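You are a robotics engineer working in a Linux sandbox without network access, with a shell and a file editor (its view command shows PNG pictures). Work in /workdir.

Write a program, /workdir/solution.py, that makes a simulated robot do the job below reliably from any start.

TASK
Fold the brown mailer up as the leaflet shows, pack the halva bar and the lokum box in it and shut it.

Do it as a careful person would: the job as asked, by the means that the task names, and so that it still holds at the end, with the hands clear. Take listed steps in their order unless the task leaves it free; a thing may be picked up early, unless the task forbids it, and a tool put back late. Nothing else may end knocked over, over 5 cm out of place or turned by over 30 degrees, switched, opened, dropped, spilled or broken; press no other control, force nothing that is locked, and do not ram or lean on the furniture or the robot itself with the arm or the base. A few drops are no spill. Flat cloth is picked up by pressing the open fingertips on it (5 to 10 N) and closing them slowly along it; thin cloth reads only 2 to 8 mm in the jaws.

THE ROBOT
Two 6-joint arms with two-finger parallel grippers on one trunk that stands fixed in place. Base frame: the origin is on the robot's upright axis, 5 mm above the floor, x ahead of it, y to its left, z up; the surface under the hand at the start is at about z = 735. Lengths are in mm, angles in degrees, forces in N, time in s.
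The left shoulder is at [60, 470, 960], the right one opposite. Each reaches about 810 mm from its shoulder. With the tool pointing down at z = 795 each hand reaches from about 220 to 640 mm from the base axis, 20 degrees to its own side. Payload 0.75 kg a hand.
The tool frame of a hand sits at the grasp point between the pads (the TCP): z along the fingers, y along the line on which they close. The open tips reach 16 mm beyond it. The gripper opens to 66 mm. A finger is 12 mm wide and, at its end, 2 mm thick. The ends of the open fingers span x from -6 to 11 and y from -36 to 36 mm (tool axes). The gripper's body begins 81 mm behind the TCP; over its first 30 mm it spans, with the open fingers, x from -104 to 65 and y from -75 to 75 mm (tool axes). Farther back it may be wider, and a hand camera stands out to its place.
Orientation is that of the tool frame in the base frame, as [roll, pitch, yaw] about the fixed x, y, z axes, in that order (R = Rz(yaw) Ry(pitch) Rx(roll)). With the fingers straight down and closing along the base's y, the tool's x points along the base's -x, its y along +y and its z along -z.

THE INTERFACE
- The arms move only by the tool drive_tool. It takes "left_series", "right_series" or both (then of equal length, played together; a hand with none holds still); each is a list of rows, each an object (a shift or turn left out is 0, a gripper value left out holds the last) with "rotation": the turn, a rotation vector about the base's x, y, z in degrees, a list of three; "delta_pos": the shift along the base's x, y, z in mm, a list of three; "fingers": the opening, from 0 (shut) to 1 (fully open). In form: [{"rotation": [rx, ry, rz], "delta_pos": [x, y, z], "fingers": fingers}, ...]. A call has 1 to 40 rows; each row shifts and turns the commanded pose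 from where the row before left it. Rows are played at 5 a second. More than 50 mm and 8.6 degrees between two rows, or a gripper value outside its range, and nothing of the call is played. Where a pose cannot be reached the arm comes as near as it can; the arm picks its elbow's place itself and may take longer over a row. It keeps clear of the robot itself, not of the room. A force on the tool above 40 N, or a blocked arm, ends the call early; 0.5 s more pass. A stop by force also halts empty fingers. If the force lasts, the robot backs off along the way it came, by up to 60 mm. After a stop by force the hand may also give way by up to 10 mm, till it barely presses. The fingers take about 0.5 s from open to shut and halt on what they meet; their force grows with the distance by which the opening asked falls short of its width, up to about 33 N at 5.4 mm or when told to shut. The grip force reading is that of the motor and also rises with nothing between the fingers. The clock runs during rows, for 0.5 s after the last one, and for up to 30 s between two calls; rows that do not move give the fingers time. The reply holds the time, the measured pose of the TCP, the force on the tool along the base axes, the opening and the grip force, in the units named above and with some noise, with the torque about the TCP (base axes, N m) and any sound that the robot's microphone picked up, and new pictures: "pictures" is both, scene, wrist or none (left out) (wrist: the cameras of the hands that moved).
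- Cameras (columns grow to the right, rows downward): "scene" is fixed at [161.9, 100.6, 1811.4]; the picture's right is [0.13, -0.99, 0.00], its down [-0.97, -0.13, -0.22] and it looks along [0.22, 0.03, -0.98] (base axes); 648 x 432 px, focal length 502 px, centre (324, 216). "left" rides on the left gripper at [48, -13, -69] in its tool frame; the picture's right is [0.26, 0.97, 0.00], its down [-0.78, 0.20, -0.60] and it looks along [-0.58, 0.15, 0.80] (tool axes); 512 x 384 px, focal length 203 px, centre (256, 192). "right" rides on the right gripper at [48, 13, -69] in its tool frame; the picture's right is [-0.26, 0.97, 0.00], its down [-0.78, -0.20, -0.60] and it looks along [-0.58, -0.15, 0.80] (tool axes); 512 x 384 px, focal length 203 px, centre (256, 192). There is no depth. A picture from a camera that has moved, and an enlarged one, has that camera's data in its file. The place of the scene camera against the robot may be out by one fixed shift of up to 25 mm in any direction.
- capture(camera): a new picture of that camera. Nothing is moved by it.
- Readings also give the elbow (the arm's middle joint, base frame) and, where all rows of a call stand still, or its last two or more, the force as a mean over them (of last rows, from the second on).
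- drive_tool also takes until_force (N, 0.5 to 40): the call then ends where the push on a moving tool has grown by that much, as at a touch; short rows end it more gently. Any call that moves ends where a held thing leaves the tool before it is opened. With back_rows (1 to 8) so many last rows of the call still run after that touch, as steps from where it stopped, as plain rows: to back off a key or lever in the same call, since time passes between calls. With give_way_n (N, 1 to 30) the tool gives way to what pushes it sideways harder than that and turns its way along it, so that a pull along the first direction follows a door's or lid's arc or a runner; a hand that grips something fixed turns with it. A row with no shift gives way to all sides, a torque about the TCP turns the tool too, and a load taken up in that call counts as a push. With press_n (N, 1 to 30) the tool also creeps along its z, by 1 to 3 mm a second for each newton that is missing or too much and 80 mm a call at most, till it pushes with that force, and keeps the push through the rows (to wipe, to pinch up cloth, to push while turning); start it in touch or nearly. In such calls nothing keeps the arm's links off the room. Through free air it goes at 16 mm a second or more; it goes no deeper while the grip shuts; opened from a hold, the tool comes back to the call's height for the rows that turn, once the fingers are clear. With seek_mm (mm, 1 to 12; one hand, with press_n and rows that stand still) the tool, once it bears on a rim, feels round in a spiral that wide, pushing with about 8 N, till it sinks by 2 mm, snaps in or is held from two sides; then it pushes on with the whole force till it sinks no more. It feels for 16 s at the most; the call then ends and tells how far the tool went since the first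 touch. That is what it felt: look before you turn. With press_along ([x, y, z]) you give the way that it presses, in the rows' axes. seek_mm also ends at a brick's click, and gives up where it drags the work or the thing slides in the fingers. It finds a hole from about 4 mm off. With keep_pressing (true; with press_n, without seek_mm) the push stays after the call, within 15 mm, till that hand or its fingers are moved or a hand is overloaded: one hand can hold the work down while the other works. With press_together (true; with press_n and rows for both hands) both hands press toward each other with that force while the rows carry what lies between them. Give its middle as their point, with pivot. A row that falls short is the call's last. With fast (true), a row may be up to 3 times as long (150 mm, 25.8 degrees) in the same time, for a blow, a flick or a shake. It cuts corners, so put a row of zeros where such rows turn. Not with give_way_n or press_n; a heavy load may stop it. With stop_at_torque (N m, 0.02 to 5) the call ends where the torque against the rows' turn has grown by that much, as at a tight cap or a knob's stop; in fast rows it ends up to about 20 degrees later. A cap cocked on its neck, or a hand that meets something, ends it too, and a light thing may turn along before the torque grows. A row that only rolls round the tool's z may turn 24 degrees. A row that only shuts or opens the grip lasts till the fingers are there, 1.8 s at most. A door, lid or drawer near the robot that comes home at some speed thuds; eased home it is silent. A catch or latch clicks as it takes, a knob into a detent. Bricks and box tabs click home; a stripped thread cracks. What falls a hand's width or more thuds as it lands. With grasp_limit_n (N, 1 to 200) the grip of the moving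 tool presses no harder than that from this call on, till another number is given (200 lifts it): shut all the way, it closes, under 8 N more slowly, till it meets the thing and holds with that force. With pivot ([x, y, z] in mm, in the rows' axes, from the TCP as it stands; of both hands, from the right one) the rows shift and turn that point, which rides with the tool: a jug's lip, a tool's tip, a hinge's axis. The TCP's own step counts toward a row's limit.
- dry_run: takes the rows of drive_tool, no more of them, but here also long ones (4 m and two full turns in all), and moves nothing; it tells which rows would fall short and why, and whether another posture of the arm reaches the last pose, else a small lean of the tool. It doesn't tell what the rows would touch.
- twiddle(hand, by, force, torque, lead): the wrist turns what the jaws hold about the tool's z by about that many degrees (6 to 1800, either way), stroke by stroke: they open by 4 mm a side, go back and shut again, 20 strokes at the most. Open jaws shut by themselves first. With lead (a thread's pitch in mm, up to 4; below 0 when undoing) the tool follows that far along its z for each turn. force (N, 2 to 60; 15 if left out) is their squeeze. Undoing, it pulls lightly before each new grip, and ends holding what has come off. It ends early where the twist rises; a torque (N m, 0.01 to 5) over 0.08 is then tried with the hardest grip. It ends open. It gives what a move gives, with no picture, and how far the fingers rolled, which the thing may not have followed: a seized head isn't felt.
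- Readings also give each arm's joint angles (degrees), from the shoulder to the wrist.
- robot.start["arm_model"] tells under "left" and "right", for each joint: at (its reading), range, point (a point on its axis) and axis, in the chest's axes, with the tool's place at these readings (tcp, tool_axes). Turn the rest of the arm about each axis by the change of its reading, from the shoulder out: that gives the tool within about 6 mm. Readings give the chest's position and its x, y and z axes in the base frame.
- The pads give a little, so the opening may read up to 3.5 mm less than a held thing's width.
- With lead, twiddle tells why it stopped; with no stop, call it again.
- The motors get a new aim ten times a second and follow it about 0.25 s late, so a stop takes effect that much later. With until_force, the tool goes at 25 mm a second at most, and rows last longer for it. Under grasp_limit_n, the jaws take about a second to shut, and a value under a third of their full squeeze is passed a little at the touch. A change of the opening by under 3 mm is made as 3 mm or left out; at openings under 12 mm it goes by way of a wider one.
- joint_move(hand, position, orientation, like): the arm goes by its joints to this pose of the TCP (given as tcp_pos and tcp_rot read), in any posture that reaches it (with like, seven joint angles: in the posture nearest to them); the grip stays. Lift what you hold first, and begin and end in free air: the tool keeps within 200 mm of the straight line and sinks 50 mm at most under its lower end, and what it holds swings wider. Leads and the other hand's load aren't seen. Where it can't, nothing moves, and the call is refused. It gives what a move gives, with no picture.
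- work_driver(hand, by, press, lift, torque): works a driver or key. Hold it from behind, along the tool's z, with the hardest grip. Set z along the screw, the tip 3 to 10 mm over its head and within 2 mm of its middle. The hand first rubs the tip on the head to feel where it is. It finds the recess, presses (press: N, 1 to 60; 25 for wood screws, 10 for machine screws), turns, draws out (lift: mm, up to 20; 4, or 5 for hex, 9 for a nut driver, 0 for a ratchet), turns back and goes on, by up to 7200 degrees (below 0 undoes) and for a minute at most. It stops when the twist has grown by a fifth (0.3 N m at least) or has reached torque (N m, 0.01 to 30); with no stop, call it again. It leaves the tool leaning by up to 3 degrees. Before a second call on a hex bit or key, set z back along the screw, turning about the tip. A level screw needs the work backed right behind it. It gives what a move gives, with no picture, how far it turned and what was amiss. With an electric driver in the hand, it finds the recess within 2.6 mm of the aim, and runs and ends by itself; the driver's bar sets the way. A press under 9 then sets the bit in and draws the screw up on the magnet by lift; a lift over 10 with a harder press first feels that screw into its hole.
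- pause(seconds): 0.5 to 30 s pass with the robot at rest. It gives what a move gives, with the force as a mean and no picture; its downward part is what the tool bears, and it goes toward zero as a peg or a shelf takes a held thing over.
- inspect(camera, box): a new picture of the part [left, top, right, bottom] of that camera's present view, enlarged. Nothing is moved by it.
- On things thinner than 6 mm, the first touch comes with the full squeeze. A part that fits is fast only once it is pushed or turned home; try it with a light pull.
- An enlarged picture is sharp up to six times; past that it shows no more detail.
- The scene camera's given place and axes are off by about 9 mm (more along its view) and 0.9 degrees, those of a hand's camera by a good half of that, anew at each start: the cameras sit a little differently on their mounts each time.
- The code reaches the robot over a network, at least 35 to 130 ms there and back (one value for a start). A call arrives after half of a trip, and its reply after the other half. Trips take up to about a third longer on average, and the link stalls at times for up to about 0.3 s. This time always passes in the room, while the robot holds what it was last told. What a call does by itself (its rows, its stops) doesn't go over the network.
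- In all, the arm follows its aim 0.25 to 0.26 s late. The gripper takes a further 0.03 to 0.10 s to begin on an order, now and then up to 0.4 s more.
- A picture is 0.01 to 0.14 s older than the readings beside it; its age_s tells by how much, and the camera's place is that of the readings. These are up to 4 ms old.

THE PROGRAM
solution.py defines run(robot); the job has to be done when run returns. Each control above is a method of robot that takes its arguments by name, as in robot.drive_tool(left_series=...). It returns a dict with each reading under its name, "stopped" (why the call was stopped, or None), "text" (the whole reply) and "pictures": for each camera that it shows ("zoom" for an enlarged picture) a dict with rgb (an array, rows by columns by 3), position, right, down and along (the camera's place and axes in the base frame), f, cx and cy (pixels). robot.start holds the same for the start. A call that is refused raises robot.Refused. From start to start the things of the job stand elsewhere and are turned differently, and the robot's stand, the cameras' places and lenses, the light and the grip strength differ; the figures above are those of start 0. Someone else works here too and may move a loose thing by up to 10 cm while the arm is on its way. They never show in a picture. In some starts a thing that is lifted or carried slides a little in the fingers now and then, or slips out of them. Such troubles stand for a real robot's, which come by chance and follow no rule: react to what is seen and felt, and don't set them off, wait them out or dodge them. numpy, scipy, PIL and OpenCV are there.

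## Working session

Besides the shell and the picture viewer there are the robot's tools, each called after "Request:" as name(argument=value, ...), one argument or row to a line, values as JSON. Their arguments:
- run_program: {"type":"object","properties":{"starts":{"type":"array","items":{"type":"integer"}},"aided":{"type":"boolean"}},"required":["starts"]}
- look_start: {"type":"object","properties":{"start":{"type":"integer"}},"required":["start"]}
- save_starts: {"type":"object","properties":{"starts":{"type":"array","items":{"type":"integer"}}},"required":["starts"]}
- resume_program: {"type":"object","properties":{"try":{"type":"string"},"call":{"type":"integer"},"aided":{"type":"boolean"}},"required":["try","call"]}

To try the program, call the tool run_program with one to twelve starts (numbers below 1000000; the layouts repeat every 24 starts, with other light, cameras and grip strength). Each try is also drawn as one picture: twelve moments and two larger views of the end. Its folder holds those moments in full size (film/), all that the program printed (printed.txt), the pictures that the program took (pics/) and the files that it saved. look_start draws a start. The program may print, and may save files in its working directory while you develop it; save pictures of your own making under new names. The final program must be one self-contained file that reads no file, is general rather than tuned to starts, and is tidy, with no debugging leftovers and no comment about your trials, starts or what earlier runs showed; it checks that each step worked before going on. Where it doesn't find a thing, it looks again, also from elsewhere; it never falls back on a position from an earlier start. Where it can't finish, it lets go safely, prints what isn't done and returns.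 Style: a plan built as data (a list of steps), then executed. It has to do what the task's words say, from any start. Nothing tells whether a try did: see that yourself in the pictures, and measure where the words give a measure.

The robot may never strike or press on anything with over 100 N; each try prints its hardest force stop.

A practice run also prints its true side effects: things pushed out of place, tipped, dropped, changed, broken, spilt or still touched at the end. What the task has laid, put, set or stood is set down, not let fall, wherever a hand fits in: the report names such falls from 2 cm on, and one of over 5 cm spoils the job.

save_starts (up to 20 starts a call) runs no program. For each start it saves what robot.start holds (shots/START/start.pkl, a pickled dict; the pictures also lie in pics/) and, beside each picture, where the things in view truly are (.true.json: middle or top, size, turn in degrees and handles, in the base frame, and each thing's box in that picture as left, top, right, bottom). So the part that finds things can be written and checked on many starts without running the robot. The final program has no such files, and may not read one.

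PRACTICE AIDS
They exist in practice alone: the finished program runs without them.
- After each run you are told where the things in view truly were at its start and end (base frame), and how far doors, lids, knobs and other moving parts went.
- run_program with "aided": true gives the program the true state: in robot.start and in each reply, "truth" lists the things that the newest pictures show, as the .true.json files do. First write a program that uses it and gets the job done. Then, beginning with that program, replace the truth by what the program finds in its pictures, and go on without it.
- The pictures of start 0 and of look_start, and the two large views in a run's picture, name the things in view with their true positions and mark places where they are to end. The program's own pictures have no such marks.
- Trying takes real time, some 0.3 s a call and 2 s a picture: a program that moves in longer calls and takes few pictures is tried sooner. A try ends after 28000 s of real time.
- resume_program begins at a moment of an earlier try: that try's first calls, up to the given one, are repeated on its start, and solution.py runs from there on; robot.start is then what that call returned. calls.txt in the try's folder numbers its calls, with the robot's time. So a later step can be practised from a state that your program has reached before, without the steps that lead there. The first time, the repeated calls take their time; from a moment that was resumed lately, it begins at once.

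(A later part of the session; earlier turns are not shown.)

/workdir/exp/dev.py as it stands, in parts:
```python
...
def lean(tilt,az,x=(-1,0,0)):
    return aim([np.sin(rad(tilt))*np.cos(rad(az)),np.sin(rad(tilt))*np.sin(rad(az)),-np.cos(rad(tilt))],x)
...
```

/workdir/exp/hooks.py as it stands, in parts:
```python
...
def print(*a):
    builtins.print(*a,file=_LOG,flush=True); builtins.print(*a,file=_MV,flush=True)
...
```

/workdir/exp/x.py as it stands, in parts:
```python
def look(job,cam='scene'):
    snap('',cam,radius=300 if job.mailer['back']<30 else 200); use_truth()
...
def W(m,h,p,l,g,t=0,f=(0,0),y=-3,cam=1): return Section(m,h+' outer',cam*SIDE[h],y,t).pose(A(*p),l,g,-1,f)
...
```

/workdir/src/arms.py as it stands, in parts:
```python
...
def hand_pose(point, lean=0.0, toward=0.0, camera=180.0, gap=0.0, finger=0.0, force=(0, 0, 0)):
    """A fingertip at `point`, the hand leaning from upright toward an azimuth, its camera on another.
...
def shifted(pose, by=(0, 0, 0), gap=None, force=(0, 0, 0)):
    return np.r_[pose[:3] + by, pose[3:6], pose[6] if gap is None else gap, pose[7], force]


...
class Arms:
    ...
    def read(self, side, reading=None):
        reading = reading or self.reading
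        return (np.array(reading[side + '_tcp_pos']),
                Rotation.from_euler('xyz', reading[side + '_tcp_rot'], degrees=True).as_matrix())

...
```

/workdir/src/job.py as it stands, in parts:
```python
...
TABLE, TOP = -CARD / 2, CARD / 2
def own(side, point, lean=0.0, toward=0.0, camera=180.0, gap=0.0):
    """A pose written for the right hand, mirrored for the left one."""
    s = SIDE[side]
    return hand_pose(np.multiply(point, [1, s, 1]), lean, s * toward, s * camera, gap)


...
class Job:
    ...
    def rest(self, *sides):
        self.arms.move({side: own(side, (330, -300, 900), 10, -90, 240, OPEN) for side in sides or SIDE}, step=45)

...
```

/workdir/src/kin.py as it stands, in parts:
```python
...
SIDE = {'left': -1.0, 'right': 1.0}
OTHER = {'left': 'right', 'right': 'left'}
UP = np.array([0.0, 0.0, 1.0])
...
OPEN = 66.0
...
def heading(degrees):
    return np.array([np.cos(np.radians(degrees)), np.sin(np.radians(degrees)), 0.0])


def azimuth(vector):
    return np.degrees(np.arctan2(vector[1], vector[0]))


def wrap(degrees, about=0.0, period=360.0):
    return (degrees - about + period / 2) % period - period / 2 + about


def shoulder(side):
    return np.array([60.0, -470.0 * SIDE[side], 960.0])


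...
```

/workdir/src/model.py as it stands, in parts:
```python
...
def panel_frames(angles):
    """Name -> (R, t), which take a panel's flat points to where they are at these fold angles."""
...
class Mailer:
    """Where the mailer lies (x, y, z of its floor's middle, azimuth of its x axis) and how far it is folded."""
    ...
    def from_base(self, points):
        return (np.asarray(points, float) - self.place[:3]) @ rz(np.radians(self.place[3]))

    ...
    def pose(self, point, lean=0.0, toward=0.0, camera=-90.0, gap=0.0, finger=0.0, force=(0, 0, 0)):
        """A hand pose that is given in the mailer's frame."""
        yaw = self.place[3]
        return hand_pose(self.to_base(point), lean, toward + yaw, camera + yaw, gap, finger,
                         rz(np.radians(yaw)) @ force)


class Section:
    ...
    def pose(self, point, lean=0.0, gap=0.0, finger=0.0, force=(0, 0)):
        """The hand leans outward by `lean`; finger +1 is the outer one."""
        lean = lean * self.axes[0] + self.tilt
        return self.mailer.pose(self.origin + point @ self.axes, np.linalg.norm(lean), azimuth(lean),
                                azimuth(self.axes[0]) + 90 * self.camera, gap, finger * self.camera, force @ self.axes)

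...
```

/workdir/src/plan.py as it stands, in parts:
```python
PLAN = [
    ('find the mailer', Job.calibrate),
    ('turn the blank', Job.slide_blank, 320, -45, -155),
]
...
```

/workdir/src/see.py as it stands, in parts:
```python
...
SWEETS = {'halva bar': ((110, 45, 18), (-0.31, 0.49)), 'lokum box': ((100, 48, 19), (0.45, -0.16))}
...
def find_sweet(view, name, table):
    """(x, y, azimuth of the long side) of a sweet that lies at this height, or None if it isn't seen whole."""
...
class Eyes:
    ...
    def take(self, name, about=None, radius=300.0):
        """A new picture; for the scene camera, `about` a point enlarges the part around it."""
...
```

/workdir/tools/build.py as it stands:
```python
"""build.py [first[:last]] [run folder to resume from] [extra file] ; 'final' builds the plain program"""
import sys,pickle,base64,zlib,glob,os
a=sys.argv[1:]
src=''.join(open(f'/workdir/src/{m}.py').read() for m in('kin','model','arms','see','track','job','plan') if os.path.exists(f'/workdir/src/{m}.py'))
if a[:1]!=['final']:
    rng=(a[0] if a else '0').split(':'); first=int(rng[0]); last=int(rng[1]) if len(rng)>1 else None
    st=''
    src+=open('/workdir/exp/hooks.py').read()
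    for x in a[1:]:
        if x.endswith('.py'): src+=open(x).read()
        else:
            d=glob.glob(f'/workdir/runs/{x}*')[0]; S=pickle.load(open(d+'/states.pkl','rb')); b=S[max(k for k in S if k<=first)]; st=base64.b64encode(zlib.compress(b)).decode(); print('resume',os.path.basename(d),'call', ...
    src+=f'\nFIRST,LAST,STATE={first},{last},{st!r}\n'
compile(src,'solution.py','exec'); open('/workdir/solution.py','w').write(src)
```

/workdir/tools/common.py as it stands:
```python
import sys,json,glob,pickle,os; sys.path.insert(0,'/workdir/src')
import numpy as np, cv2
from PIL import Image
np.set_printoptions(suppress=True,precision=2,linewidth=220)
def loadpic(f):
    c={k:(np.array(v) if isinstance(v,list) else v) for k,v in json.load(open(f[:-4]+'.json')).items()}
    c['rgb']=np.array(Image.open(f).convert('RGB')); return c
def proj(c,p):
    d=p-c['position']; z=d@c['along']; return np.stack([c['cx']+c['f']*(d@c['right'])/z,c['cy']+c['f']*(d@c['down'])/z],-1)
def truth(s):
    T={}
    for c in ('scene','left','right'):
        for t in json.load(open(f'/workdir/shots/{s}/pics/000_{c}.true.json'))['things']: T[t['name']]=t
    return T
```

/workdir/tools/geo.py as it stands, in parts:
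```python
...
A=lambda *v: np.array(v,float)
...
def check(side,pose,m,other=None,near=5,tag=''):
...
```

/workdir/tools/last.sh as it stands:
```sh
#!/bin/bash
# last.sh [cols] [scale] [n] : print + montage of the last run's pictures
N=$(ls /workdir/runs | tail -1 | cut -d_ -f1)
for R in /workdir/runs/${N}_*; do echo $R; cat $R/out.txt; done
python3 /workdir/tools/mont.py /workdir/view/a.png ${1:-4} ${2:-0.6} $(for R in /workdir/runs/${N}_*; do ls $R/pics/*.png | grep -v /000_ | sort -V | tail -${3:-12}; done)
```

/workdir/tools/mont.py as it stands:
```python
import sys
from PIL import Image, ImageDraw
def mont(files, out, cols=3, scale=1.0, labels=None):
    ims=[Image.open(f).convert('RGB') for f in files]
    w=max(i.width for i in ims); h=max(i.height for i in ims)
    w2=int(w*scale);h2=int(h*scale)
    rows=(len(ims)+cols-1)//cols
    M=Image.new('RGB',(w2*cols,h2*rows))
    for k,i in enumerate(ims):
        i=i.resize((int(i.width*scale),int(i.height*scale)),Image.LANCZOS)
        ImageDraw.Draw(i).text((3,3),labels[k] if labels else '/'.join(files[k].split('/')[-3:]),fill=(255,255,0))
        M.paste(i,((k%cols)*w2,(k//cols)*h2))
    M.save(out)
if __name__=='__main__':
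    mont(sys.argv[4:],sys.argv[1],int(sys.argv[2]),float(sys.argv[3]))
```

```bash
cd /workdir
cat > tools/g4.py <<'E'
from geo import *
def sided(m,h,point,lean=(0,0),camera=90,gap=0,finger=0):
    s=SIDE[h]; k=A(s,1,1); l=A(s*lean[0],lean[1])
    return m.pose(k*point,np.linalg.norm(l),azimuth(l),90+s*(camera-90),gap,finger*s)
E={f'{h} {w}':90 for h in SIDE for w in('front ear','back ear','outer','top','inner')}
if __name__=='__main__':
  m=Mailer((355,0,743,-90),{'front':86,'back':86,**E}); h='right'
  for cam in (180,0):
    for y,l in ((-10,0),(0,-8),(4,-12),(8,-15)):
        check(h,sided(m,h,(0,y,8),(0,l),cam,55),m,tag=f'put {cam} {y} {l}',near=14)
  for cam in (180,0):
    for t in (0,20,35):
      check('left',sided(m,'left',(0,70,160),(t,4),cam,3),m,tag=f'hold {cam} {t}',near=14)
  H=sided(m,'left',(25,70,168),(22,4),180,3); check('left',H,m,tag='H',near=14)
  for w,l in ((0,(50,12)),(45,(52,0)),(90,(50,-10)),(145,(42,-25))):
    m.angles['right wing']=w; R,t=panel_frames(m.angles)['right wing']; p=R@A(87+40,190,-6)+t
    for cam in (180,-20,-90): check(h,sided(m,h,p,l,cam),m,H,tag=f'wing {w} {cam}',near=10)
E
python3 tools/g4.py; python3 - <<'E'
import json,glob
f=sorted(glob.glob('/workdir/shots/0/pics/*scene.true.json'))[0]
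for t in json.load(open(f)):
    if 'wall' not in t['name'] and 'ear' not in t['name']: print(t)
E
```

```text
put 180 -10 0 r q [59, 53, 62, 0, 65, 149]  str547 minX270 f+/floor 6; f-/floor 6; f-/front 1; rail/lid -0
put 180 0 -8 r q [60, 51, 67, -8, 59, 154]  str537 minX263 f+/floor 9; f-/floor 2; f-/front 0; rail/lid 4
put 180 4 -12 r q [61, 50, 69, -13, 56, 158]  str532 minX260 f+/floor 11; f-/floor 0; f-/front -2; rail/lid 7
put 180 8 -15 r q [62, 50, 70, -16, 54, 161]  str528 minX258 f+/floor 12; f-/floor -1; f-/front -2; rail/lid 9
put 0 -10 0 r q [59, 54, 60, 0, 66, -31]  str552 minX270 f+/floor 6; f+/front 1; f-/floor 6; rail/lid -0
put 0 0 -8 r q [61, 52, 64, -8, 60, -25]  str542 minX263 f+/floor 2; f+/front 0; f-/floor 9; rail/lid 4
put 0 4 -12 r q [62, 51, 67, -13, 57, -22]  str537 minX260 f+/floor 0; f+/front -2; f-/floor 11; rail/lid 7
put 0 8 -15 r q [62, 51, 68, -16, 55, -19]  str534 minX258 f+/floor -1; f+/front -2; f-/floor 12; rail/lid 9
hold 180 0 l q [51, 64, 11, 3, 107, 142]  str623 minX357 f+/lid 0; f+/flap 0; f-/lid -0; f-/flap -0; cam/flap 12
hold 180 20 l q [46, 43, 53, 17, 72, 132]  str565 minX357 f+/lid -0; f+/flap -0; f-/lid -0; f-/flap -0; rail/flap 9; cam/flap 10
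hold 180 35 l q [42, 36, 71, 35, 56, 117]  str525 minX356 f+/lid -0; f+/flap -1; f-/lid -0; f-/flap -0; rail/flap 0; cam/flap 5
hold 0 0 l q [51, 64, 11, 3, 107, -38] LIMIT str627 minX357 f+/lid -0; f+/flap -0; f-/lid 0; f-/flap 0; cam/flap 12
hold 0 20 l q [46, 44, 51, 17, 74, -47]  str570 minX357 f+/lid -0; f+/flap -0; f-/lid 0; f-/flap -0; rail/flap 10; cam/flap -5
hold 0 35 l q [43, 37, 70, 34, 56, -62]  str529 minX356 f+/lid -0; f+/flap -0; f-/lid -0; f-/flap -1; rail/flap 0; cam/flap -6
H l q [44, 37, 63, 20, 68, 128]  str545 minX356 f+/lid 1; f+/flap 0; f-/lid -1; f-/flap -1
wing 0 180 r q [23, 31, 96, 62, 61, 77]  str447 minX371 f+/right wing 4; f-/right wing -3
wing 0 -20 r q [24, 31, 95, 61, 61, -81]  str451 minX373 f+/right wing -3; f-/right wing 2
wing 0 -90 r q [24, 31, 95, 61, 61, -12]  str451 minX383 f+/right wing -2; f-/right wing -2
wing 45 180 r q [28, 22, 112, 75, 46, 61]  str386 minX324 f+/right wing 1; f-/right wing -1
wing 45 -20 r q [28, 22, 111, 74, 46, -97]  str389 minX323 f+/right wing 1; f-/right wing 2
wing 45 -90 r q [28, 22, 111, 74, 46, -28]  str390 minX337 f+/right wing -1; f-/right wing 0
wing 90 180 r q [36, 18, 118, 87, 32, 52]  str362 minX289 f+/right wing 1; f-/right wing 1
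wing 90 -20 r q [36, 18, 117, 86, 32, -106]  str366 minX288 f+/right wing 1; f-/right wing 1
wing 90 -90 r q [36, 18, 117, 86, 32, -37]  str366 minX302 f+/right wing 2; f-/right wing 3
wing 145 180 r q [47, 19, 115, 104, 10, 37] LIMIT str374 minX264 f+/right wing 1; f-/right wing 2
wing 145 -20 r q [47, 19, 114, 98, 9, -117] LIMIT str378 minX263 f+/right wing 2; f-/right wing 0
wing 145 -90 r q [47, 19, 114, 99, 9, -48] LIMIT str377 minX270 f+/right wing 0; f-/right wing 1Traceback (most recent call last):
  File "<stdin>", line 4, in <module>
TypeError: string indices must be integers, not 'str'
```

```bash
cd /workdir; cat >> exp/x.py <<'E'
def leant(m,h,point,lean=(0,0),camera=90,gap=0,finger=0,force=(0,0,0)): return sided(m,h,point,np.hypot(*lean),azimuth(lean),camera,gap,finger,force)
def ridges(job):
    arms,m=job.arms,job.mailer; use_truth()
    arms.move({'right':shifted(arms.aim['right'],100*UP)},start='onward')
    p0=m.place.copy(); p1=A(320,0,p0[2],-90)
    arms.move({'left':[W(Mailer(p0+(p1-p0)*k),'left',(-8,22),0,9,-15) for k in (0,.5,1)]},start='onward'); m.place=p1
    arms.release('left',30); arms.move({'left':shifted(arms.aim['left'],100*UP)},start='onward'); look(job)
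    R=lambda z,f=0: {h:leant(m,h,(91,-5,z),(8,-12),180,40,0,(0,0,-f)) for h in SIDE}
    both=lambda *ps: {h:[p[h] for p in ps] for h in SIDE}
    arms.settle(both(R(120),R(72)))
    arms.move(both(R(66),R(66,20),R(66,20)),start='onward',step=5); here('left'); here('right'); snap('.','left'); snap('.','right'); ang('left'); ang('right')
    arms.move(both(R(68),R(120)),start='onward'); job.rest(); look(job)
def pack(job,name,h,level):
    look(job); arms,m,eyes=job.arms,job.mailer,job.eyes; table=m.place[2]+TABLE; size=SWEETS[name][0]
    x,y,yaw={'halva bar':(325,365,23),'lokum box':(337,-503,-94)}[name]
    def P(z,g=OPEN): return hand_pose((x,y,table+z),camera=wrap(yaw,azimuth(A(x,y,0)-shoulder(h))+180,180),gap=g)
    arms.move({h:P(110)}); f=find_sweet(eyes.take(h),name,table); print(f); x,y,yaw=f
    arms.settle({h:[P(60),P(30)]}); arms.move({h:P(7)},start='onward'); w=arms.clamp(h,4); print(w,arms.reading[h+'_finger_force']); arms.aim[h][6]=w
    Q=lambda x,y,z,g=w: leant(m,h,(x,y,z),(0,-3),0,g)
    arms.move({h:[P(95,w),Q(150,-35,92),Q(0,-20,90)]},start='onward'); snap('.',h)
    arms.settle({h:[Q(0,-16,90),Q(0,-7,76)]}); arms.move({h:Q(0,-7,TOP+level+7.5)},start='onward',step=15); here(h); snap('.',h)
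    arms.release(h,w+7); arms.move({h:[Q(0,-8,70,w+7),Q(0,-30,100,w+7),Q(150,-35,110,w+7)]},start='onward'); job.rest(h); look(job)
def on(m,name,p): R,t=panel_frames(m.angles)[name]; return R@A(*p)+t, R
def wing(job,h,top=150):
    look(job); arms,m=job.arms,job.mailer; o=OTHER[h]; s=SIDE[h]; k=A(s,1,1)
    p,R=on(m,'lid',(15,222,0)); b=90-m['back']-m['lid']
    H=lambda d,g,f=0: leant(m,o,p+d*(R[:,1]+A(.36,0,0)),(20,b),180,g,0,-f*R[:,1])
    arms.settle({o:[shifted(H(100,40),-110*s*heading(m.place[3])-90*heading(m.place[3]+90)),H(90,40),H(0,30)]}); arms.aim[o][6]=arms.clamp(o,33); arms.move({o:H(0,3,12)},start='onward'); here(o); look(job)
    name=h+' wing'
    def P(a,f=1,out=0):
        p,R=on(Mailer(m.place,{**m.angles,name:a}),name,(s*(87+40),197,-np.interp(a,(0,90),(9,6))-out))
        return leant(m,h,p*k,(28,np.interp(a,(0,90,150),(0,-3,-14))),-90,0,0,f*min(1,a/60)*3*R[:,2]*k)
    arms.settle({h:[shifted(P(0,0,-80),90*UP+110*s*heading(m.place[3])),shifted(P(0,0,16),40*UP+70*s*heading(m.place[3])),P(0,0,16)]},within=4); snap('.')
    arms.move({h:[P(a) for a in np.linspace(0,top,7)]},start='onward',step=15); wait(job); here(h); snap(str(top))
    arms.move({h:[P(top-25,.5),P(top-50,0),P(70,0),shifted(P(70,0),60*UP+70*s*heading(m.place[3]))]},start='onward'); snap('rest')
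    arms.move({o:H(0,3)},start='onward'); arms.release(o,30); arms.move({o:[H(90,30),shifted(H(100,40),-110*s*heading(m.place[3])-90*heading(m.place[3]+90))]},start='onward'); job.rest()
def flap(job,h):
    look(job); arms,m=job.arms,job.mailer; s=SIDE[h]; b=m['back']-90
    def P(lid,a,g=3,x=66,f=0,lean=90,up=0):
        p,R=on(Mailer(m.place,{**m.angles,'lid':lid,'flap':a}),'flap',(x,234.5+33,0)); L=np.radians(lid+b)
        return sided(m,h,p+up*UP,lean,0,180+b+lid+a,g,0,f*A(0,.3*np.sin(L),-1))
    l0,a0=m['lid'],m['flap']
    arms.settle({h:[P(l0,a0,40,190,lean=50),P(l0,a0,40,140),P(l0,a0,36,96)]}); arms.move({h:P(l0,a0,30)},start='onward'); snap('.',h); arms.aim[h][6]=arms.clamp(h,33); here(h)
    for path in ([P(l0,a0,f=4),P(2,20,f=6),P(4,45,f=6)],[P(12,60,f=5),P(25,70,f=4)],[P(40,85,f=3),P(56,100,f=3)]):
        arms.move({h:path},start='onward',step=12); here(h); snap('.')
    wait(job); snap('.',h)
    arms.move({h:[P(48,82,f=1),P(40,62)]},start='onward',step=12); snap('.'); arms.release(h,20)
    arms.move({h:[P(40,62,20,150),P(40,62,20,200,lean=45,up=40)]},start='onward'); job.rest(h); look(job)
def shut(job,h):
    look(job); arms,m=job.arms,job.mailer; o=OTHER[h]; b=m['back']-90; l0,a0=m['lid']+b,m['flap']
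    def P(L,a,fa=0,fb=0,ua=0,ub=0):
        n=Mailer(m.place,{**m.angles,'lid':L-b,'flap':a})
        p,R=on(n,'lid',(35,120+50,-5)); q,S=on(n,'flap',(25,234.5+36,-5))
        return {h:leant(m,h,p+ua*UP,(30,0),-90,0,0,fa*R[:,2]),o:leant(m,o,q+ub*A(0,-.5,1),(28,-22),-90,0,0,fb*S[:,2])}
    both=lambda *ps: {h:[p[h] for p in ps] for h in SIDE}
    arms.settle(both(P(l0,a0,ua=110,ub=70),P(l0,a0,ua=22,ub=12))); snap('.')
    for ps in (((l0,a0),(l0+4,75,2,2),(46,92,3,3.5),(52,106,4,4.5)),((60,108,4.5,4.5),),((70,108,5,4.5),)):
        arms.move(both(*[P(*p) for p in ps]),start='onward',step=8); here(h); here(o); snap('.'); snap('.',o)
    arms.move(both(P(70,98,5,0),P(72,85,5,0,ub=10),P(72,85,5,0,ub=60)),start='onward',step=12); snap('.')
    T=lambda z,f=0: leant(m,o,(15,-35,z),(28,-10),-90,0,0,(0,0,-f))
    arms.move({o:[T(115),T(96),T(80),T(63,4),T(62,10)],h:[P(72,85,5)[h]]*2+[P(80,85,5)[h],P(88,85,5)[h]]},start='onward',step=10); here(o); wait(job); snap('.')
    arms.move({o:[T(66),T(140)],h:[P(88,85)[h],P(88,85,ua=80)[h]]},start='onward'); job.rest(); look(job); wait(job,20); look(job)
PLAN+=[('ridges',ridges),('pack',pack,'halva bar','left',0),('pack',pack,'lokum box','right',18),('wing',wing,'right'),('wing',wing,'left'),('flap',flap,'right'),('shut',shut,'right')]
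E
cat > tools/fake.py <<'E'
"""fake.py step-range run : runs exp/x.py steps against a fake robot, checking clearances and joint limits along the paths"""
from geo import *
import sys,builtins
for m_ in('job','plan'): exec(open(f'/workdir/src/{m_}.py').read())
def snap(*a,**k): pass
def here(*a): pass
def use_truth(): pass
exec(open('/workdir/exp/x.py').read())
def wait(*a): pass
def ang(h): pass
class FA:
    def __init__(s): s.aim={h:own(h,(330,-300,900),10,-90,240,OPEN) for h in SIDE}; s.reading={'left_finger_force':0,'right_finger_force':0}
    def move(s,paths,**k):
        paths={h:np.atleast_2d(p) for h,p in paths.items()}
        for i in range(max(map(len,paths.values()))):
            for h,p in paths.items(): s.aim[h]=p[min(i,len(p)-1)].copy()
            for h in paths: check(h,s.aim[h],job.mailer,s.aim[OTHER[h]],near=6,tag=str(job.mailer.from_base(s.aim[h][:3]).round().astype(int)))
    settle=move
    def clamp(s,h,f,o=0): return 3
    def release(s,h,g): pass
job=Job.__new__(Job); job.arms=FA()
E0={f'{h} {w}':90 for h in SIDE for w in('front ear','back ear','outer','top','inner')}
job.mailer=Mailer((320,0,743,-90),{'front':86,'back':86,**E0})
exec(sys.argv[1])
E
python3 tools/fake.py "
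wing(job,'right'); job.mailer.angles.update({'left wing':88,'right wing':88}); print(); flap(job,'right'); job.mailer.angles.update({'lid':36,'flap':58}); print(); shut(job,'right')" | cut -c1-150
```

```text
[-161  -13  262] l q [42, -1, 101, 19, 70, 127]  str428 minX239 
[-47  77 252] l q [45, 28, 62, 17, 79, 133]  str547 minX328 
[-15  70 163] l q [48, 35, 68, 18, 66, 132]  str533 minX322 
[-15  70 163] l q [48, 35, 68, 18, 66, 132]  str533 minX322 f+/lid -0; f+/flap -1; f-/lid -0; f-/flap -0
[237  -2 233] r q [27, -10, 119, 29, 61, 15]  str358 minX256 
[197  94 176] r q [26, 13, 103, 31, 56, 10]  str423 minX352 
[127  94 136] r q [34, 22, 97, 31, 49, 16]  str444 minX352 
[127  78 137] r q [35, 20, 100, 31, 47, 16]  str432 minX336 f+/right wing -2; f-/right wing -2
[127  59 138] r q [37, 17, 105, 31, 44, 17]  str416 minX315 f+/right wing -1; f-/right wing -1
[118  43 139] r q [40, 15, 107, 31, 42, 19]  str407 minX297 
[104  32 140] r q [43, 15, 107, 29, 40, 23]  str406 minX285 
[ 86  28 140] r q [46, 16, 106, 26, 37, 28]  str410 minX277 
[ 69  33 140] r q [49, 17, 105, 21, 32, 34]  str413 minX272 
[ 55  43 139] r q [51, 18, 104, 14, 28, 40]  str419 minX275 
[ 69  33 140] r q [49, 17, 105, 21, 32, 34]  str413 minX272 
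[ 86  28 140] r q [46, 16, 106, 26, 37, 28]  str410 minX277 
[107  33 140] r q [42, 15, 107, 30, 40, 22]  str405 minX287 
[177  33 200] r q [34, 2, 112, 28, 51, 18]  str387 minX287 
[-15  70 163] l q [48, 35, 68, 18, 66, 132]  str533 minX322 f+/lid -0; f+/flap -1; f-/lid -0; f-/flap -0
[-47  77 252] l q [45, 28, 62, 17, 79, 133]  str547 minX328 
[-161  -13  262] l q [42, -1, 101, 19, 70, 127]  str428 minX239 
[-300   10  157] l q [26, -3, 123, 11, 56, -39]  str340 minX257 
[300  10 157] r q [26, -3, 123, 11, 56, -39]  str340 minX257 

[190  74 208] r q [19, 8, 115, 61, 56, 77]  str374 minX317 
[140  74 208] r q [19, 27, 120, 106, 80, 35]  str352 minX317 
[ 96  74 208] r q [25, 29, 116, 111, 76, 36]  str369 minX317 
[ 66  74 208] r q [29, 30, 113, 114, 73, 37]  str383 minX317 
[ 66  74 208] r q [29, 30, 113, 114, 73, 37]  str383 minX317 f+/flap 0; f-/flap 0
[ 66  57 207] r q [31, 29, 116, 116, 73, 13]  str370 minX300 f+/flap 1
[ 66  40 199] r q [32, 29, 119, 118, 74, -17]  str356 minX295 
[ 66  17 187] r q [34, 29, 123, 121, 75, -44]  str338 minX278 
[ 66 -11 167] r q [37, 30, 128, 125, 77, -73]  str318 minX247 
[ 66 -32 136] r q [39, 35, 130, 128, 81, -110]  str308 minX220 
[ 66 -42 102] r q [41, 42, 130, 130, 84, -145]  str310 minX203 
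[ 66 -43 124] r q [41, 37, 131, 130, 83, -117]  str303 minX210 
[ 66 -37 149] r q [40, 32, 132, 129, 80, -86]  str302 minX218 
[150 -37 149] r q [25, 30, 141, 114, 86, -90]  str258 minX218 
[200 -37 189] r q [27, -8, 135, 60, 47, -21]  str284 minX218 
[300  10 157] r q [26, -3, 123, 11, 56, -39]  str340 minX257 

[-25 -68 233] l q [71, 4, 105, -19, 38, 83]  str413 minX135 
[ 35  41 216] r q [47, 19, 85, 25, 55, 36]  str484 minX299 
[-25 -39 175] l q [67, 11, 109, -20, 27, 82]  str399 minX164 
[ 35  41 128] r q [47, 26, 93, 30, 42, 28]  str457 minX299 
[-25 -33 163] l q [66, 12, 109, -20, 25, 82]  str397 minX170 f+/flap 1; f-/flap 1
[ 35  41 106] r q [47, 28, 95, 33, 39, 25]  str453 minX299 f+/lid -0; f-/lid -2
[-25 -39 145] l q [67, 14, 111, -24, 22, 87]  str390 minX163 f+/flap -6; f-/flap -4
[ 35  38 104] r q [47, 28, 95, 33, 39, 25]  str451 minX296 f+/lid -2; f-/lid -4; f-/right wing 4
[-25 -47 117] l q [68, 17, 114, -32, 18, 96]  str380 minX156 f+/flap -10; f-/flap -9
[35 31 99] r q [48, 28, 97, 33, 37, 24]  str445 minX289 f+/lid -6; f-/lid -7; f-/right wing -2
[-25 -45 100] l q [68, 19, 114, -37, 15, 101]  str378 minX158 f+/flap -10; f-/flap -10
[35 27 96] r q [48, 28, 98, 34, 36, 24]  str442 minX285 f+/lid -8; f+/flap 4; f-/lid -10; f-/flap 4; f-/right wing -7; cam/lid 5; cam/flap 5
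[-25 -48  84] l q [68, 21, 115, -45, 14, 110]  str374 minX155 f+/flap 0; f-/flap -5
[35 22 90] r q [49, 28, 99, 35, 35, 23]  str438 minX280 f+/lid -10; f+/flap -1; f-/lid -13; f-/flap 0; f-/right wing -10; cam/lid 2; cam/flap 1
[-25 -51  64] l q [69, 24, 116, -57, 12, 122] LIMIT str372 minX152 f+/front 3; f-/front 4
[35 18 83] r q [49, 28, 100, 36, 34, 22]  str434 minX276 f+/lid -13; f+/flap -5; f-/lid -15; f-/flap -4; f-/right wing -14; rail/lid 4; cam/lid 0; cam
[-25 -57  66] l q [70, 23, 116, -58, 12, 124]  str370 minX146 f+/front 1; f-/front 1
[35 18 83] r q [49, 28, 100, 36, 34, 22]  str434 minX276 f+/lid -13; f+/flap -5; f-/lid -15; f-/flap -4; f-/right wing -14; rail/lid 4; cam/lid 0; cam
[-25 -69  75] l q [71, 21, 117, -55, 14, 123]  str366 minX134 
[35 17 81] r q [49, 28, 100, 36, 34, 22]  str434 minX275 f+/lid -13; f+/flap -5; f-/lid -15; f-/flap -4; f-/right wing -15; rail/lid 3; rail/flap 5; c
[-25 -94 125] l q [75, 13, 117, -40, 21, 109]  str367 minX109 
[35 17 81] r q [49, 28, 100, 36, 34, 22]  str434 minX275 f+/lid -13; f+/flap -5; f-/lid -15; f-/flap -4; f-/right wing -15; rail/lid 3; rail/flap 5; c
[-15 -35 115] l q [62, 20, 106, 10, 25, 53]  str412 minX203 f+/flap -12; f-/flap -10
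[35 17 81] r q [49, 28, 100, 36, 34, 22]  str434 minX275 f+/lid -13; f+/flap -5; f-/lid -15; f-/flap -4; f-/right wing -15; rail/lid 3; rail/flap 5; c
[-15 -35  96] l q [62, 22, 107, 12, 22, 52]  str408 minX203 f+/flap -15; f-/flap -14
[35 17 81] r q [49, 28, 100, 36, 34, 22]  str434 minX275 f+/lid -13; f+/flap -5; f-/lid -15; f-/flap -4; f-/right wing -15; rail/lid 3; rail/flap 5; c
[-15 -35  80] l q [62, 24, 107, 13, 20, 50]  str406 minX203 f+/flap -7; f-/flap -15; rail/flap -3; rail/OTHER rail 23
[35 15 74] r q [50, 29, 101, 37, 33, 21]  str431 minX273 f+/lid -15; f+/flap -7; f+/right wing 5; f-/lid -15; f-/flap -0; f-/right wing -15; rail/lid 
[-15 -35  63] l q [62, 26, 108, 15, 17, 48]  str404 minX203 f+/flap 4; f-/flap -6; rail/flap -15; rail/OTHER rail 22; body/flap 1
[35 13 68] r q [50, 29, 101, 38, 32, 20]  str430 minX271 f+/lid -15; f+/flap -7; f+/right wing 1; f-/lid -15; f-/flap 3; f-/right wing -15; rail/lid -
[-15 -35  62] l q [62, 26, 108, 15, 17, 48]  str404 minX203 f+/flap 5; f-/flap -5; rail/flap -15; rail/OTHER rail 22; body/flap 0
[35 13 68] r q [50, 29, 101, 38, 32, 20]  str430 minX271 f+/lid -15; f+/flap -7; f+/right wing 1; f-/lid -15; f-/flap 3; f-/right wing -15; rail/lid -
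[-15 -35  66] l q [62, 26, 108, 15, 18, 49]  str404 minX203 f+/flap 2; f-/flap -7; rail/flap -15; rail/OTHER rail 22; body/flap 4
[35 13 68] r q [50, 29, 101, 38, 32, 20]  str430 minX271 f+/lid -15; f+/flap -7; f+/right wing 1; f-/lid -15; f-/flap 3; f-/right wing -15; rail/lid -
[-15 -35 140] l q [62, 17, 104, 9, 29, 55]  str418 minX203 f+/flap -6; f-/flap -5; rail/OTHER rail 22
[ 35  13 148] r q [50, 21, 97, 29, 42, 31]  str444 minX271 f+/lid -2; f+/flap 1; f-/lid -2; f-/flap 0; rail/OTHER rail 22
[-300   10  157] l q [26, -3, 123, 11, 56, -39]  str340 minX257 
[300  10 157] r q [26, -3, 123, 11, 56, -39]  str340 minX257 
```

```bash
cd /workdir; python3 - <<'E'
s=open('exp/x.py').read()
s=s.replace("p1=A(320,0,p0[2],-90)","p1=A(350,0,p0[2],-90)").replace("(25,234.5+36,-5)","(25,234.5+32,-5)").replace("(28,-22),-90","(50,-18),-90").replace("(28,-10),-90","(45,-10),-90").replace("A(0,-.5,1)","A(.4,-.4,1)")
open('exp/x.py','w').write(s)
E
sed -i 's/Mailer((320,0/Mailer((350,0/' tools/fake.py
python3 tools/fake.py "job.mailer.angles.update({'lid':36,'flap':58,'left wing':88,'right wing':88}); shut(job,'right')" | grep ' l q' | cut -c1-70; python3 tools/build.py 18 074 exp/x.py
```

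```text
[-53 -57 233] l q [55, -1, 123, 61, 14, 1]  str342 minX195 
[-30 -34 175] l q [54, 11, 120, 102, 13, -42]  str353 minX218 
[-25 -29 163] l q [54, 13, 119, 108, 14, -49]  str357 minX223 f+/flap 
[-25 -36 147] l q [55, 15, 121, 122, 14, -62]  str350 minX216 f+/flap 
[-25 -44 120] l q [56, 18, 123, 139, 17, -78]  str342 minX208 f+/flap 
[-25 -44 104] l q [56, 21, 123, 144, 20, -84]  str341 minX209 f+/flap 
[-25 -47  88] l q [56, 23, 123, 149, 22, -89]  str338 minX205 f-/flap 
[-25 -50  68] l q [57, 26, 124, 154, 25, -94]  str337 minX202 f+/front
[-25 -56  70] l q [58, 26, 124, 156, 25, -95]  str334 minX196 f+/front
[-29 -67  79] l q [59, 23, 127, 157, 24, -96]  str325 minX185 
[-49 -87 129] l q [60, 11, 132, 153, 18, -90]  str300 minX165 
[-15 -35 115] l q [53, 21, 114, 84, 17, -23]  str380 minX234 f+/flap -
[-15 -35  96] l q [53, 24, 114, 94, 17, -34]  str378 minX234 f+/flap -
[-15 -35  80] l q [53, 26, 114, 102, 17, -42]  str377 minX234 f+/flap 
[-15 -35  63] l q [53, 28, 114, 110, 18, -50]  str377 minX234 f+/left 
[-15 -35  62] l q [53, 29, 114, 110, 18, -51]  str377 minX234 f+/left 
[-15 -35  66] l q [53, 28, 114, 109, 18, -49]  str377 minX234 f+/left 
[-15 -35 140] l q [53, 18, 113, 71, 18, -10]  str384 minX234 f+/flap -
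[-300  -20  157] l q [26, -3, 123, 11, 56, -39]  str340 minX257 
resume 074_start22 call 313
```

Request:
resume_program(
  try="074_start22",
  call=313,
  aided=true,
)

```text
start 22: the program ran to its end; ended at 906 s after 129 calls; force stops 0; side effects: none; picture: runs/075_start22/film.png
truly, at the start (base frame, mm): brown mailer middle [330.0, -123.0, 743.0], turned -112.0 degrees; halva bar middle [325.0, 365.0, 750.0], turned 23.0 degrees; brown mailer inside top [333.0, -125.0, 744.0], turned -112.0 degrees; lokum box middle [337.0, -503.0, 751.0], turned -94.0 degrees; brown mailer left outer wall middle [378.0, -4.0, 743.0], turned to -0.0 degrees (shut 90.0, open 0.0); brown mailer left wall top middle [391.0, 28.0, 743.0], turned to 0.0 degrees (shut 90.0, open 0.0); brown mailer left front ear middle [294.0, 22.0, 743.0], turned to -0.0 degrees (shut 90.0, open 0.0); brown mailer left inner wall middle [404.0, 59.0, 743.0], turned to 0.0 degrees (shut 90.0, open 0.0); brown mailer right lid wing middle [453.0, -292.0, 743.0], turned to 0.0 degrees (shut 90.0, open 0.0); brown mailer right back ear middle [365.0, -269.0, 743.0], turned to 0.0 degrees (shut 90.0, open 0.0); brown mailer left back ear middle [457.0, -44.0, 743.0], turned to 0.0 degrees (shut 90.0, open 0.0); brown mailer right outer wall middle [281.0, -242.0, 743.0], turned to -0.0 degrees (shut 90.0, open 0.0); brown mailer right wall top middle [268.0, -274.0, 743.0], turned to 0.0 degrees (shut 90.0, open 0.0); brown mailer lid middle [494.0, -190.0, 743.0], turned to -0.0 degrees (shut 90.0, open 0.0); brown mailer front wall middle [247.0, -89.0, 743.0], turned to 0.0 degrees (shut 90.0, open 0.0); brown mailer back wall middle [413.0, -157.0, 743.0], turned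 to -0.0 degrees (shut 90.0, open 0.0)
truly, at the end (base frame, mm): brown mailer middle [378.0, 1.0, 743.0], turned -96.0 degrees; brown mailer left wall top middle [388.0, 96.0, 804.0], turned to 85.3 degrees (shut 90.0, open 0.0); brown mailer left lid wing middle [384.0, 87.0, 818.0], turned to 92.0 degrees (shut 90.0, open 0.0); brown mailer right wall top middle [367.0, -93.0, 804.0], turned to 84.4 degrees (shut 90.0, open 0.0); brown mailer right lid wing middle [365.0, -85.0, 818.0], turned to 90.4 degrees (shut 90.0, open 0.0); brown mailer left outer wall middle [389.0, 99.0, 773.0], turned to 89.6 degrees (shut 90.0, open 0.0); brown mailer right outer wall middle [367.0, -97.0, 773.0], turned to 89.6 degrees (shut 90.0, open 0.0); brown mailer left inner wall middle [388.0, 92.0, 774.0], turned to 94.0 degrees (shut 90.0, open 0.0); brown mailer right inner wall middle [368.0, -89.0, 774.0], turned to 94.9 degrees (shut 90.0, open 0.0); brown mailer tuck flap middle [315.0, 8.0, 863.0], turned to 45.3 degrees (shut 90.0, open 0.0); brown mailer lid middle [388.0, 0.0, 836.0], turned to 54.5 degrees (shut 90.0, open 0.0); brown mailer front wall middle [320.0, 8.0, 773.0], turned to 91.0 degrees (shut 90.0, open 0.0); brown mailer back wall middle [436.0, -5.0, 773.0], turned to 91.2 degrees (shut 90.0, open 0.0)
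truly, parts that move: brown mailer left outer wall turns from 90 (shut) to 0 (open) degrees: -0 at the start, -0 to 90.8 on the way, 89.6 at the end; brown mailer left wall top turns from 90 (shut) to 0 (open) degrees: 0 at the start, 0 to 98.8 on the way, 85.3 at the end; brown mailer left front ear turns from 90 (shut) to 0 (open) degrees: -0 at the start, -0 to 95.8 on the way, 89.5 at the end; brown mailer left inner wall turns from 90 (shut) to 0 (open) degrees: 0 at the start, 0 to 109.5 on the way, 94 at the end; brown mailer right lid wing turns from 90 (shut) to 0 (open) degrees: 0 at the start, 0 to 151.9 on the way, 90.4 at the end; brown mailer right back ear turns from 90 (shut) to 0 (open) degrees: 0 at the start, 0 to 91 on the way, 89.5 at the end; brown mailer left back ear turns from 90 (shut) to 0 (open) degrees: 0 at the start, 0 to 93.5 on the way, 89.5 at the end; brown mailer right outer wall turns from 90 (shut) to 0 (open) degrees: -0 at the start, -0 to 90.5 on the way, 89.6 at the end
```

```bash
cd /workdir; tools/last.sh 6 0.42 36
```

```text
/workdir/runs/075_start22
== 18 ridges (call 314, 618.2 s)
319   TRUE  [353.   2. 743. -90.]  front=86? back=84? flap=-3? LfEa=90 LbEa=90 LOu=90 LTo=76 LIn=103 RfEa=90 RbEa=90 ROu=90 RTo=80 RIn=100
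   ! 323 ['heard: click, click']
      l [-91.1  -3.9  67.3] e [-0.1  1.1  1.3] [-0.1 -0.1] F [ 4.4  4.7 23. ] w 38.1
      r [89.8 -4.9 66.8] e [-1.2  0.1  0.8] [ 0.3 -0.2] F [-4.2  4.1 21.6] w 40.0
324   TRUE . [353.   2. 743. -90.]  front=89 back=89 LTo=85 LIn=94 RTo=84 RIn=96
325   TRUE . [353.   2. 743. -90.]  front=89 back=89
    [89.6, 85.2, 94.1]
    [89.7, 84.2, 95.6]
328   TRUE  [353.   2. 743. -90.]  front=89 back=89 LfEa=90? LbEa=90? LOu=90 LTo=85 LIn=94 RfEa=90? RbEa=90? ROu=90 RTo=84 RIn=95
== 19 pack (call 328, 649.5 s)
329   TRUE  [353.   2. 743. -90.]  front=89 back=89 LfEa=90? LbEa=90? LOu=90 LTo=85 LIn=94 RfEa=90? RbEa=90? ROu=90 RTo=84 RIn=95
[321.5 364.4  23.2]
44.9 4.6
337   TRUE . [353.   2. 743. -90.]  front=89 back=89
      l [ 0.4 -6.8 10.3] e [0.4 0.2 1.3] [-0.2 -0.1] F [1.7 0.8 3.9] w 44.9
341   TRUE . [354.   2. 743. -89.]  front=89 back=89 lid=-2
345   TRUE  [352.   4. 743. -89.]  front=89 back=89 lid=-0 LfEa=90? LbEa=90? LOu=90 LTo=85 LIn=94 RfEa=90? RbEa=90? ROu=90 RTo=84 RIn=95
== 20 pack (call 345, 680.1 s)
346   TRUE  [352.   4. 743. -89.]  front=89 back=89 LfEa=90? LbEa=90? LOu=90 LTo=85 LIn=94 RfEa=90? RbEa=90? ROu=90 RTo=84 RIn=95
[ 332.9 -503.3   84.5]
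47.6 4.3
355   TRUE . [352.   4. 743. -89.]  front=89 back=89
      r [-1.9 -7.  28.5] e [-1.9  0.   1.5] [ 0.4 -0.3] F [-1.6  0.2  2.3] w 47.6
359   TRUE . [353.   4. 743. -89.]  front=89 back=89
363   TRUE  [354.   4. 743. -89.]  front=89 back=89? LfEa=90? LbEa=90 LOu=90 LTo=85 LIn=94 RfEa=90? RbEa=90? ROu=90 RTo=84 RIn=95
== 21 wing (call 363, 714.6 s)
364   TRUE  [354.   4. 743. -89.]  front=89 back=89? LfEa=90? LbEa=90 LOu=90 LTo=85 LIn=94 RfEa=90? RbEa=90? ROu=90 RTo=84 RIn=95
      l [-14.4  62.5 162.2] e [ 0.6 -0.2 -0.8] [-0.1  0.2] F [ 7.9  6.2 17.4] w 2.0
369   TRUE  [354.   4. 743. -89.]  front=89 back=89 LfEa=90? LbEa=90 LOu=90 LTo=85 LIn=94 RfEa=90? RbEa=90? ROu=90? RTo=84 RIn=95
372   TRUE . [354.   4. 743. -89.]  front=89? back=89
      r [ 56.1  36.9 138.7] e [ 0.7 -0.1  0. ] [-0.   0.2] F [ 8.5 -6.4  0.7] w 0.0
375   TRUE 150 [354.   4. 743. -89.]  front=89 back=90 RWi=152
377   TRUE rest [354.   4. 743. -89.]  front=89 back=90 RWi=90
== 22 wing (call 381, 762.1 s)
382   TRUE  [354.   4. 743. -89.]  front=89 back=90? LfEa=90? LbEa=90 LOu=90 LTo=85 LIn=94 RfEa=90? RbEa=90? RWi=90 ROu=90 RTo=84 RIn=95
      r [ 14.2  59.8 163. ] e [-0.8 -1.   0. ] [-0.  0.] F [ 4.4 -3.7 14.2] w 2.0
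387   TRUE  [353.   4. 743. -89.]  front=89 back=90 LfEa=90? LbEa=90 LOu=90? LTo=85 LIn=94 RfEa=90? RbEa=90? RWi=90 ROu=90 RTo=84 RIn=95
390   TRUE . [353.   4. 743. -89.]  front=89? back=90
      l [-55.5  37.7 138.5] e [-0.1  2.7  0.3] [-0.1 -0.1] F [-8.2 -6.2  0.1] w 0.0
393   TRUE 150 [353.   4. 743. -89.]  front=89 back=90 LWi=154
395   TRUE rest [353.   4. 743. -89.]  front=89 back=90 LWi=92
== 23 flap (call 399, 808.6 s)
400   TRUE  [353.   4. 743. -89.]  front=89 back=90? LfEa=90? LbEa=90 LWi=92 LOu=90 LTo=85 LIn=94 RfEa=90? RbEa=90? RWi=90 ROu=90 RTo=84 RIn=95
404   TRUE . [353.   4. 743. -89.]  front=89 back=90
      r [ 66.2  62.3 207.4] e [ 0.2  0.3 -1. ] [-0.  -0.4] F [ 4.7 -5.8  3.3] w 2.0
      r [ 65.7  24.7 196.1] e [-0.3 -2.1 -0.8] [-0.3  1.3] F [0.1 4.3 2. ] w 2.0
407   TRUE . [354.   4. 743. -88.]  front=89 back=90 lid=7 flap=41
      r [ 65.8 -22.5 160.4] e [-0.2 -0.8 -1.8] [-0.6  0.9] F [-0.4  2.3  4.2] w 2.0
409   TRUE . [355.   5. 743. -88.]  front=89 back=91 lid=27 flap=66
      r [ 66.1 -47.   95.3] e [0.1 2.  0. ] [-0.7  0.4] F [ 3.7 -2.9  6. ] w 2.0
411   TRUE . [357.   6. 744. -87.] tilt1 front=89 back=91 lid=56 flap=96
413   TRUE . [357.   6. 744. -87.] tilt1 front=89 back=91
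415   TRUE . [355.   4. 743. -89.]  front=90 back=91 lid=39 flap=61
419   TRUE  [355.   4. 743. -89.]  front=90 back=91? lid=32 flap=56 LfEa=90? LbEa=90? LWi=92 LOu=90 LTo=85 LIn=94 RfEa=90 RbEa=90? RWi=90 ROu=90 RTo=84 RIn=95
== 24 shut (call 419, 850.5 s)
420   TRUE  [355.   4. 743. -89.]  front=90 back=91? lid=32 flap=56 LfEa=90? LbEa=90? LWi=92 LOu=90 LTo=85 LIn=94 RfEa=90 RbEa=90? RWi=90 ROu=90 RTo=84 RIn=95
423   TRUE . [355.   4. 743. -89.]  front=90 back=91
      r [36.  14.9 87.8] e [ 1.  -6.4 -7.9] [-0.5  1.2] F [-7.6  8.1 -2.2] w 0.0
      l [-25.1 -46.3 105.1] e [-0.1  2.9  1.4] [ 0.1 -0.1] F [ 1.  -0.8  6. ] w 0.0
425   TRUE . [363.   3. 743. -92.]  front=90 back=91 lid=65 flap=60
426   TRUE . [363.   3. 743. -92.]  front=90 back=91
      r [36.1  9.  82.1] e [ 1.1 -7.9 -8.2] [-0.5  1.3] F [-4.4  5.  -2.5] w 0.0
      l [-26.5 -45.2  91.3] e [-1.5  7.8  3.3] [ 0.  -0.8] F [ 2.2 -0.2  4.7] w 0.0
428   TRUE . [369.   3. 743. -93.]  front=90 back=91 lid=72 flap=59
429   TRUE . [369.   3. 743. -93.]  front=90 back=91
      r [36.4  6.7 78. ] e [ 1.4 -5.6 -4.7] [-0.4  1. ] F [-1.6  1.7  2.9] w 0.0
      l [-28.3 -44.7  72.5] e [-3.3 11.4  4.2] [ 0.1 -1.5] F [1.2 1.5 5.5] w 0.0
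431   TRUE . [378.   2. 743. -96.]  front=90 back=91 lid=77
432   TRUE . [378.   2. 743. -96.]  front=90 back=91
434   TRUE . [378.   2. 743. -96.]  front=90 back=91 lid=79 flap=56
      l [-16.1 -35.2  65.3] e [-1.1 -0.2  3.3] [-0.2  0.1] F [-4.4 -4.2 16.6] w 0.0
437   TRUE . [378.   1. 743. -96.]  front=91 back=91 lid=87 flap=31
440   TRUE  [378.   1. 743. -96.]  front=91 back=91? lid=54 flap=45 LfEa=90? LbEa=90? LWi=92 LOu=90 LTo=85 LIn=94 RfEa=90 RbEa=90? RWi=90 ROu=90 RTo=84 RIn=95
442   TRUE  [378.   1. 743. -96.]  front=91 back=91? lid=54 flap=45 LfEa=90? LbEa=90? LWi=92 LOu=90 LTo=85 LIn=94 RfEa=90 RbEa=90? RWi=90 ROu=90 RTo=84 RIn=95
end 442 905.6
```

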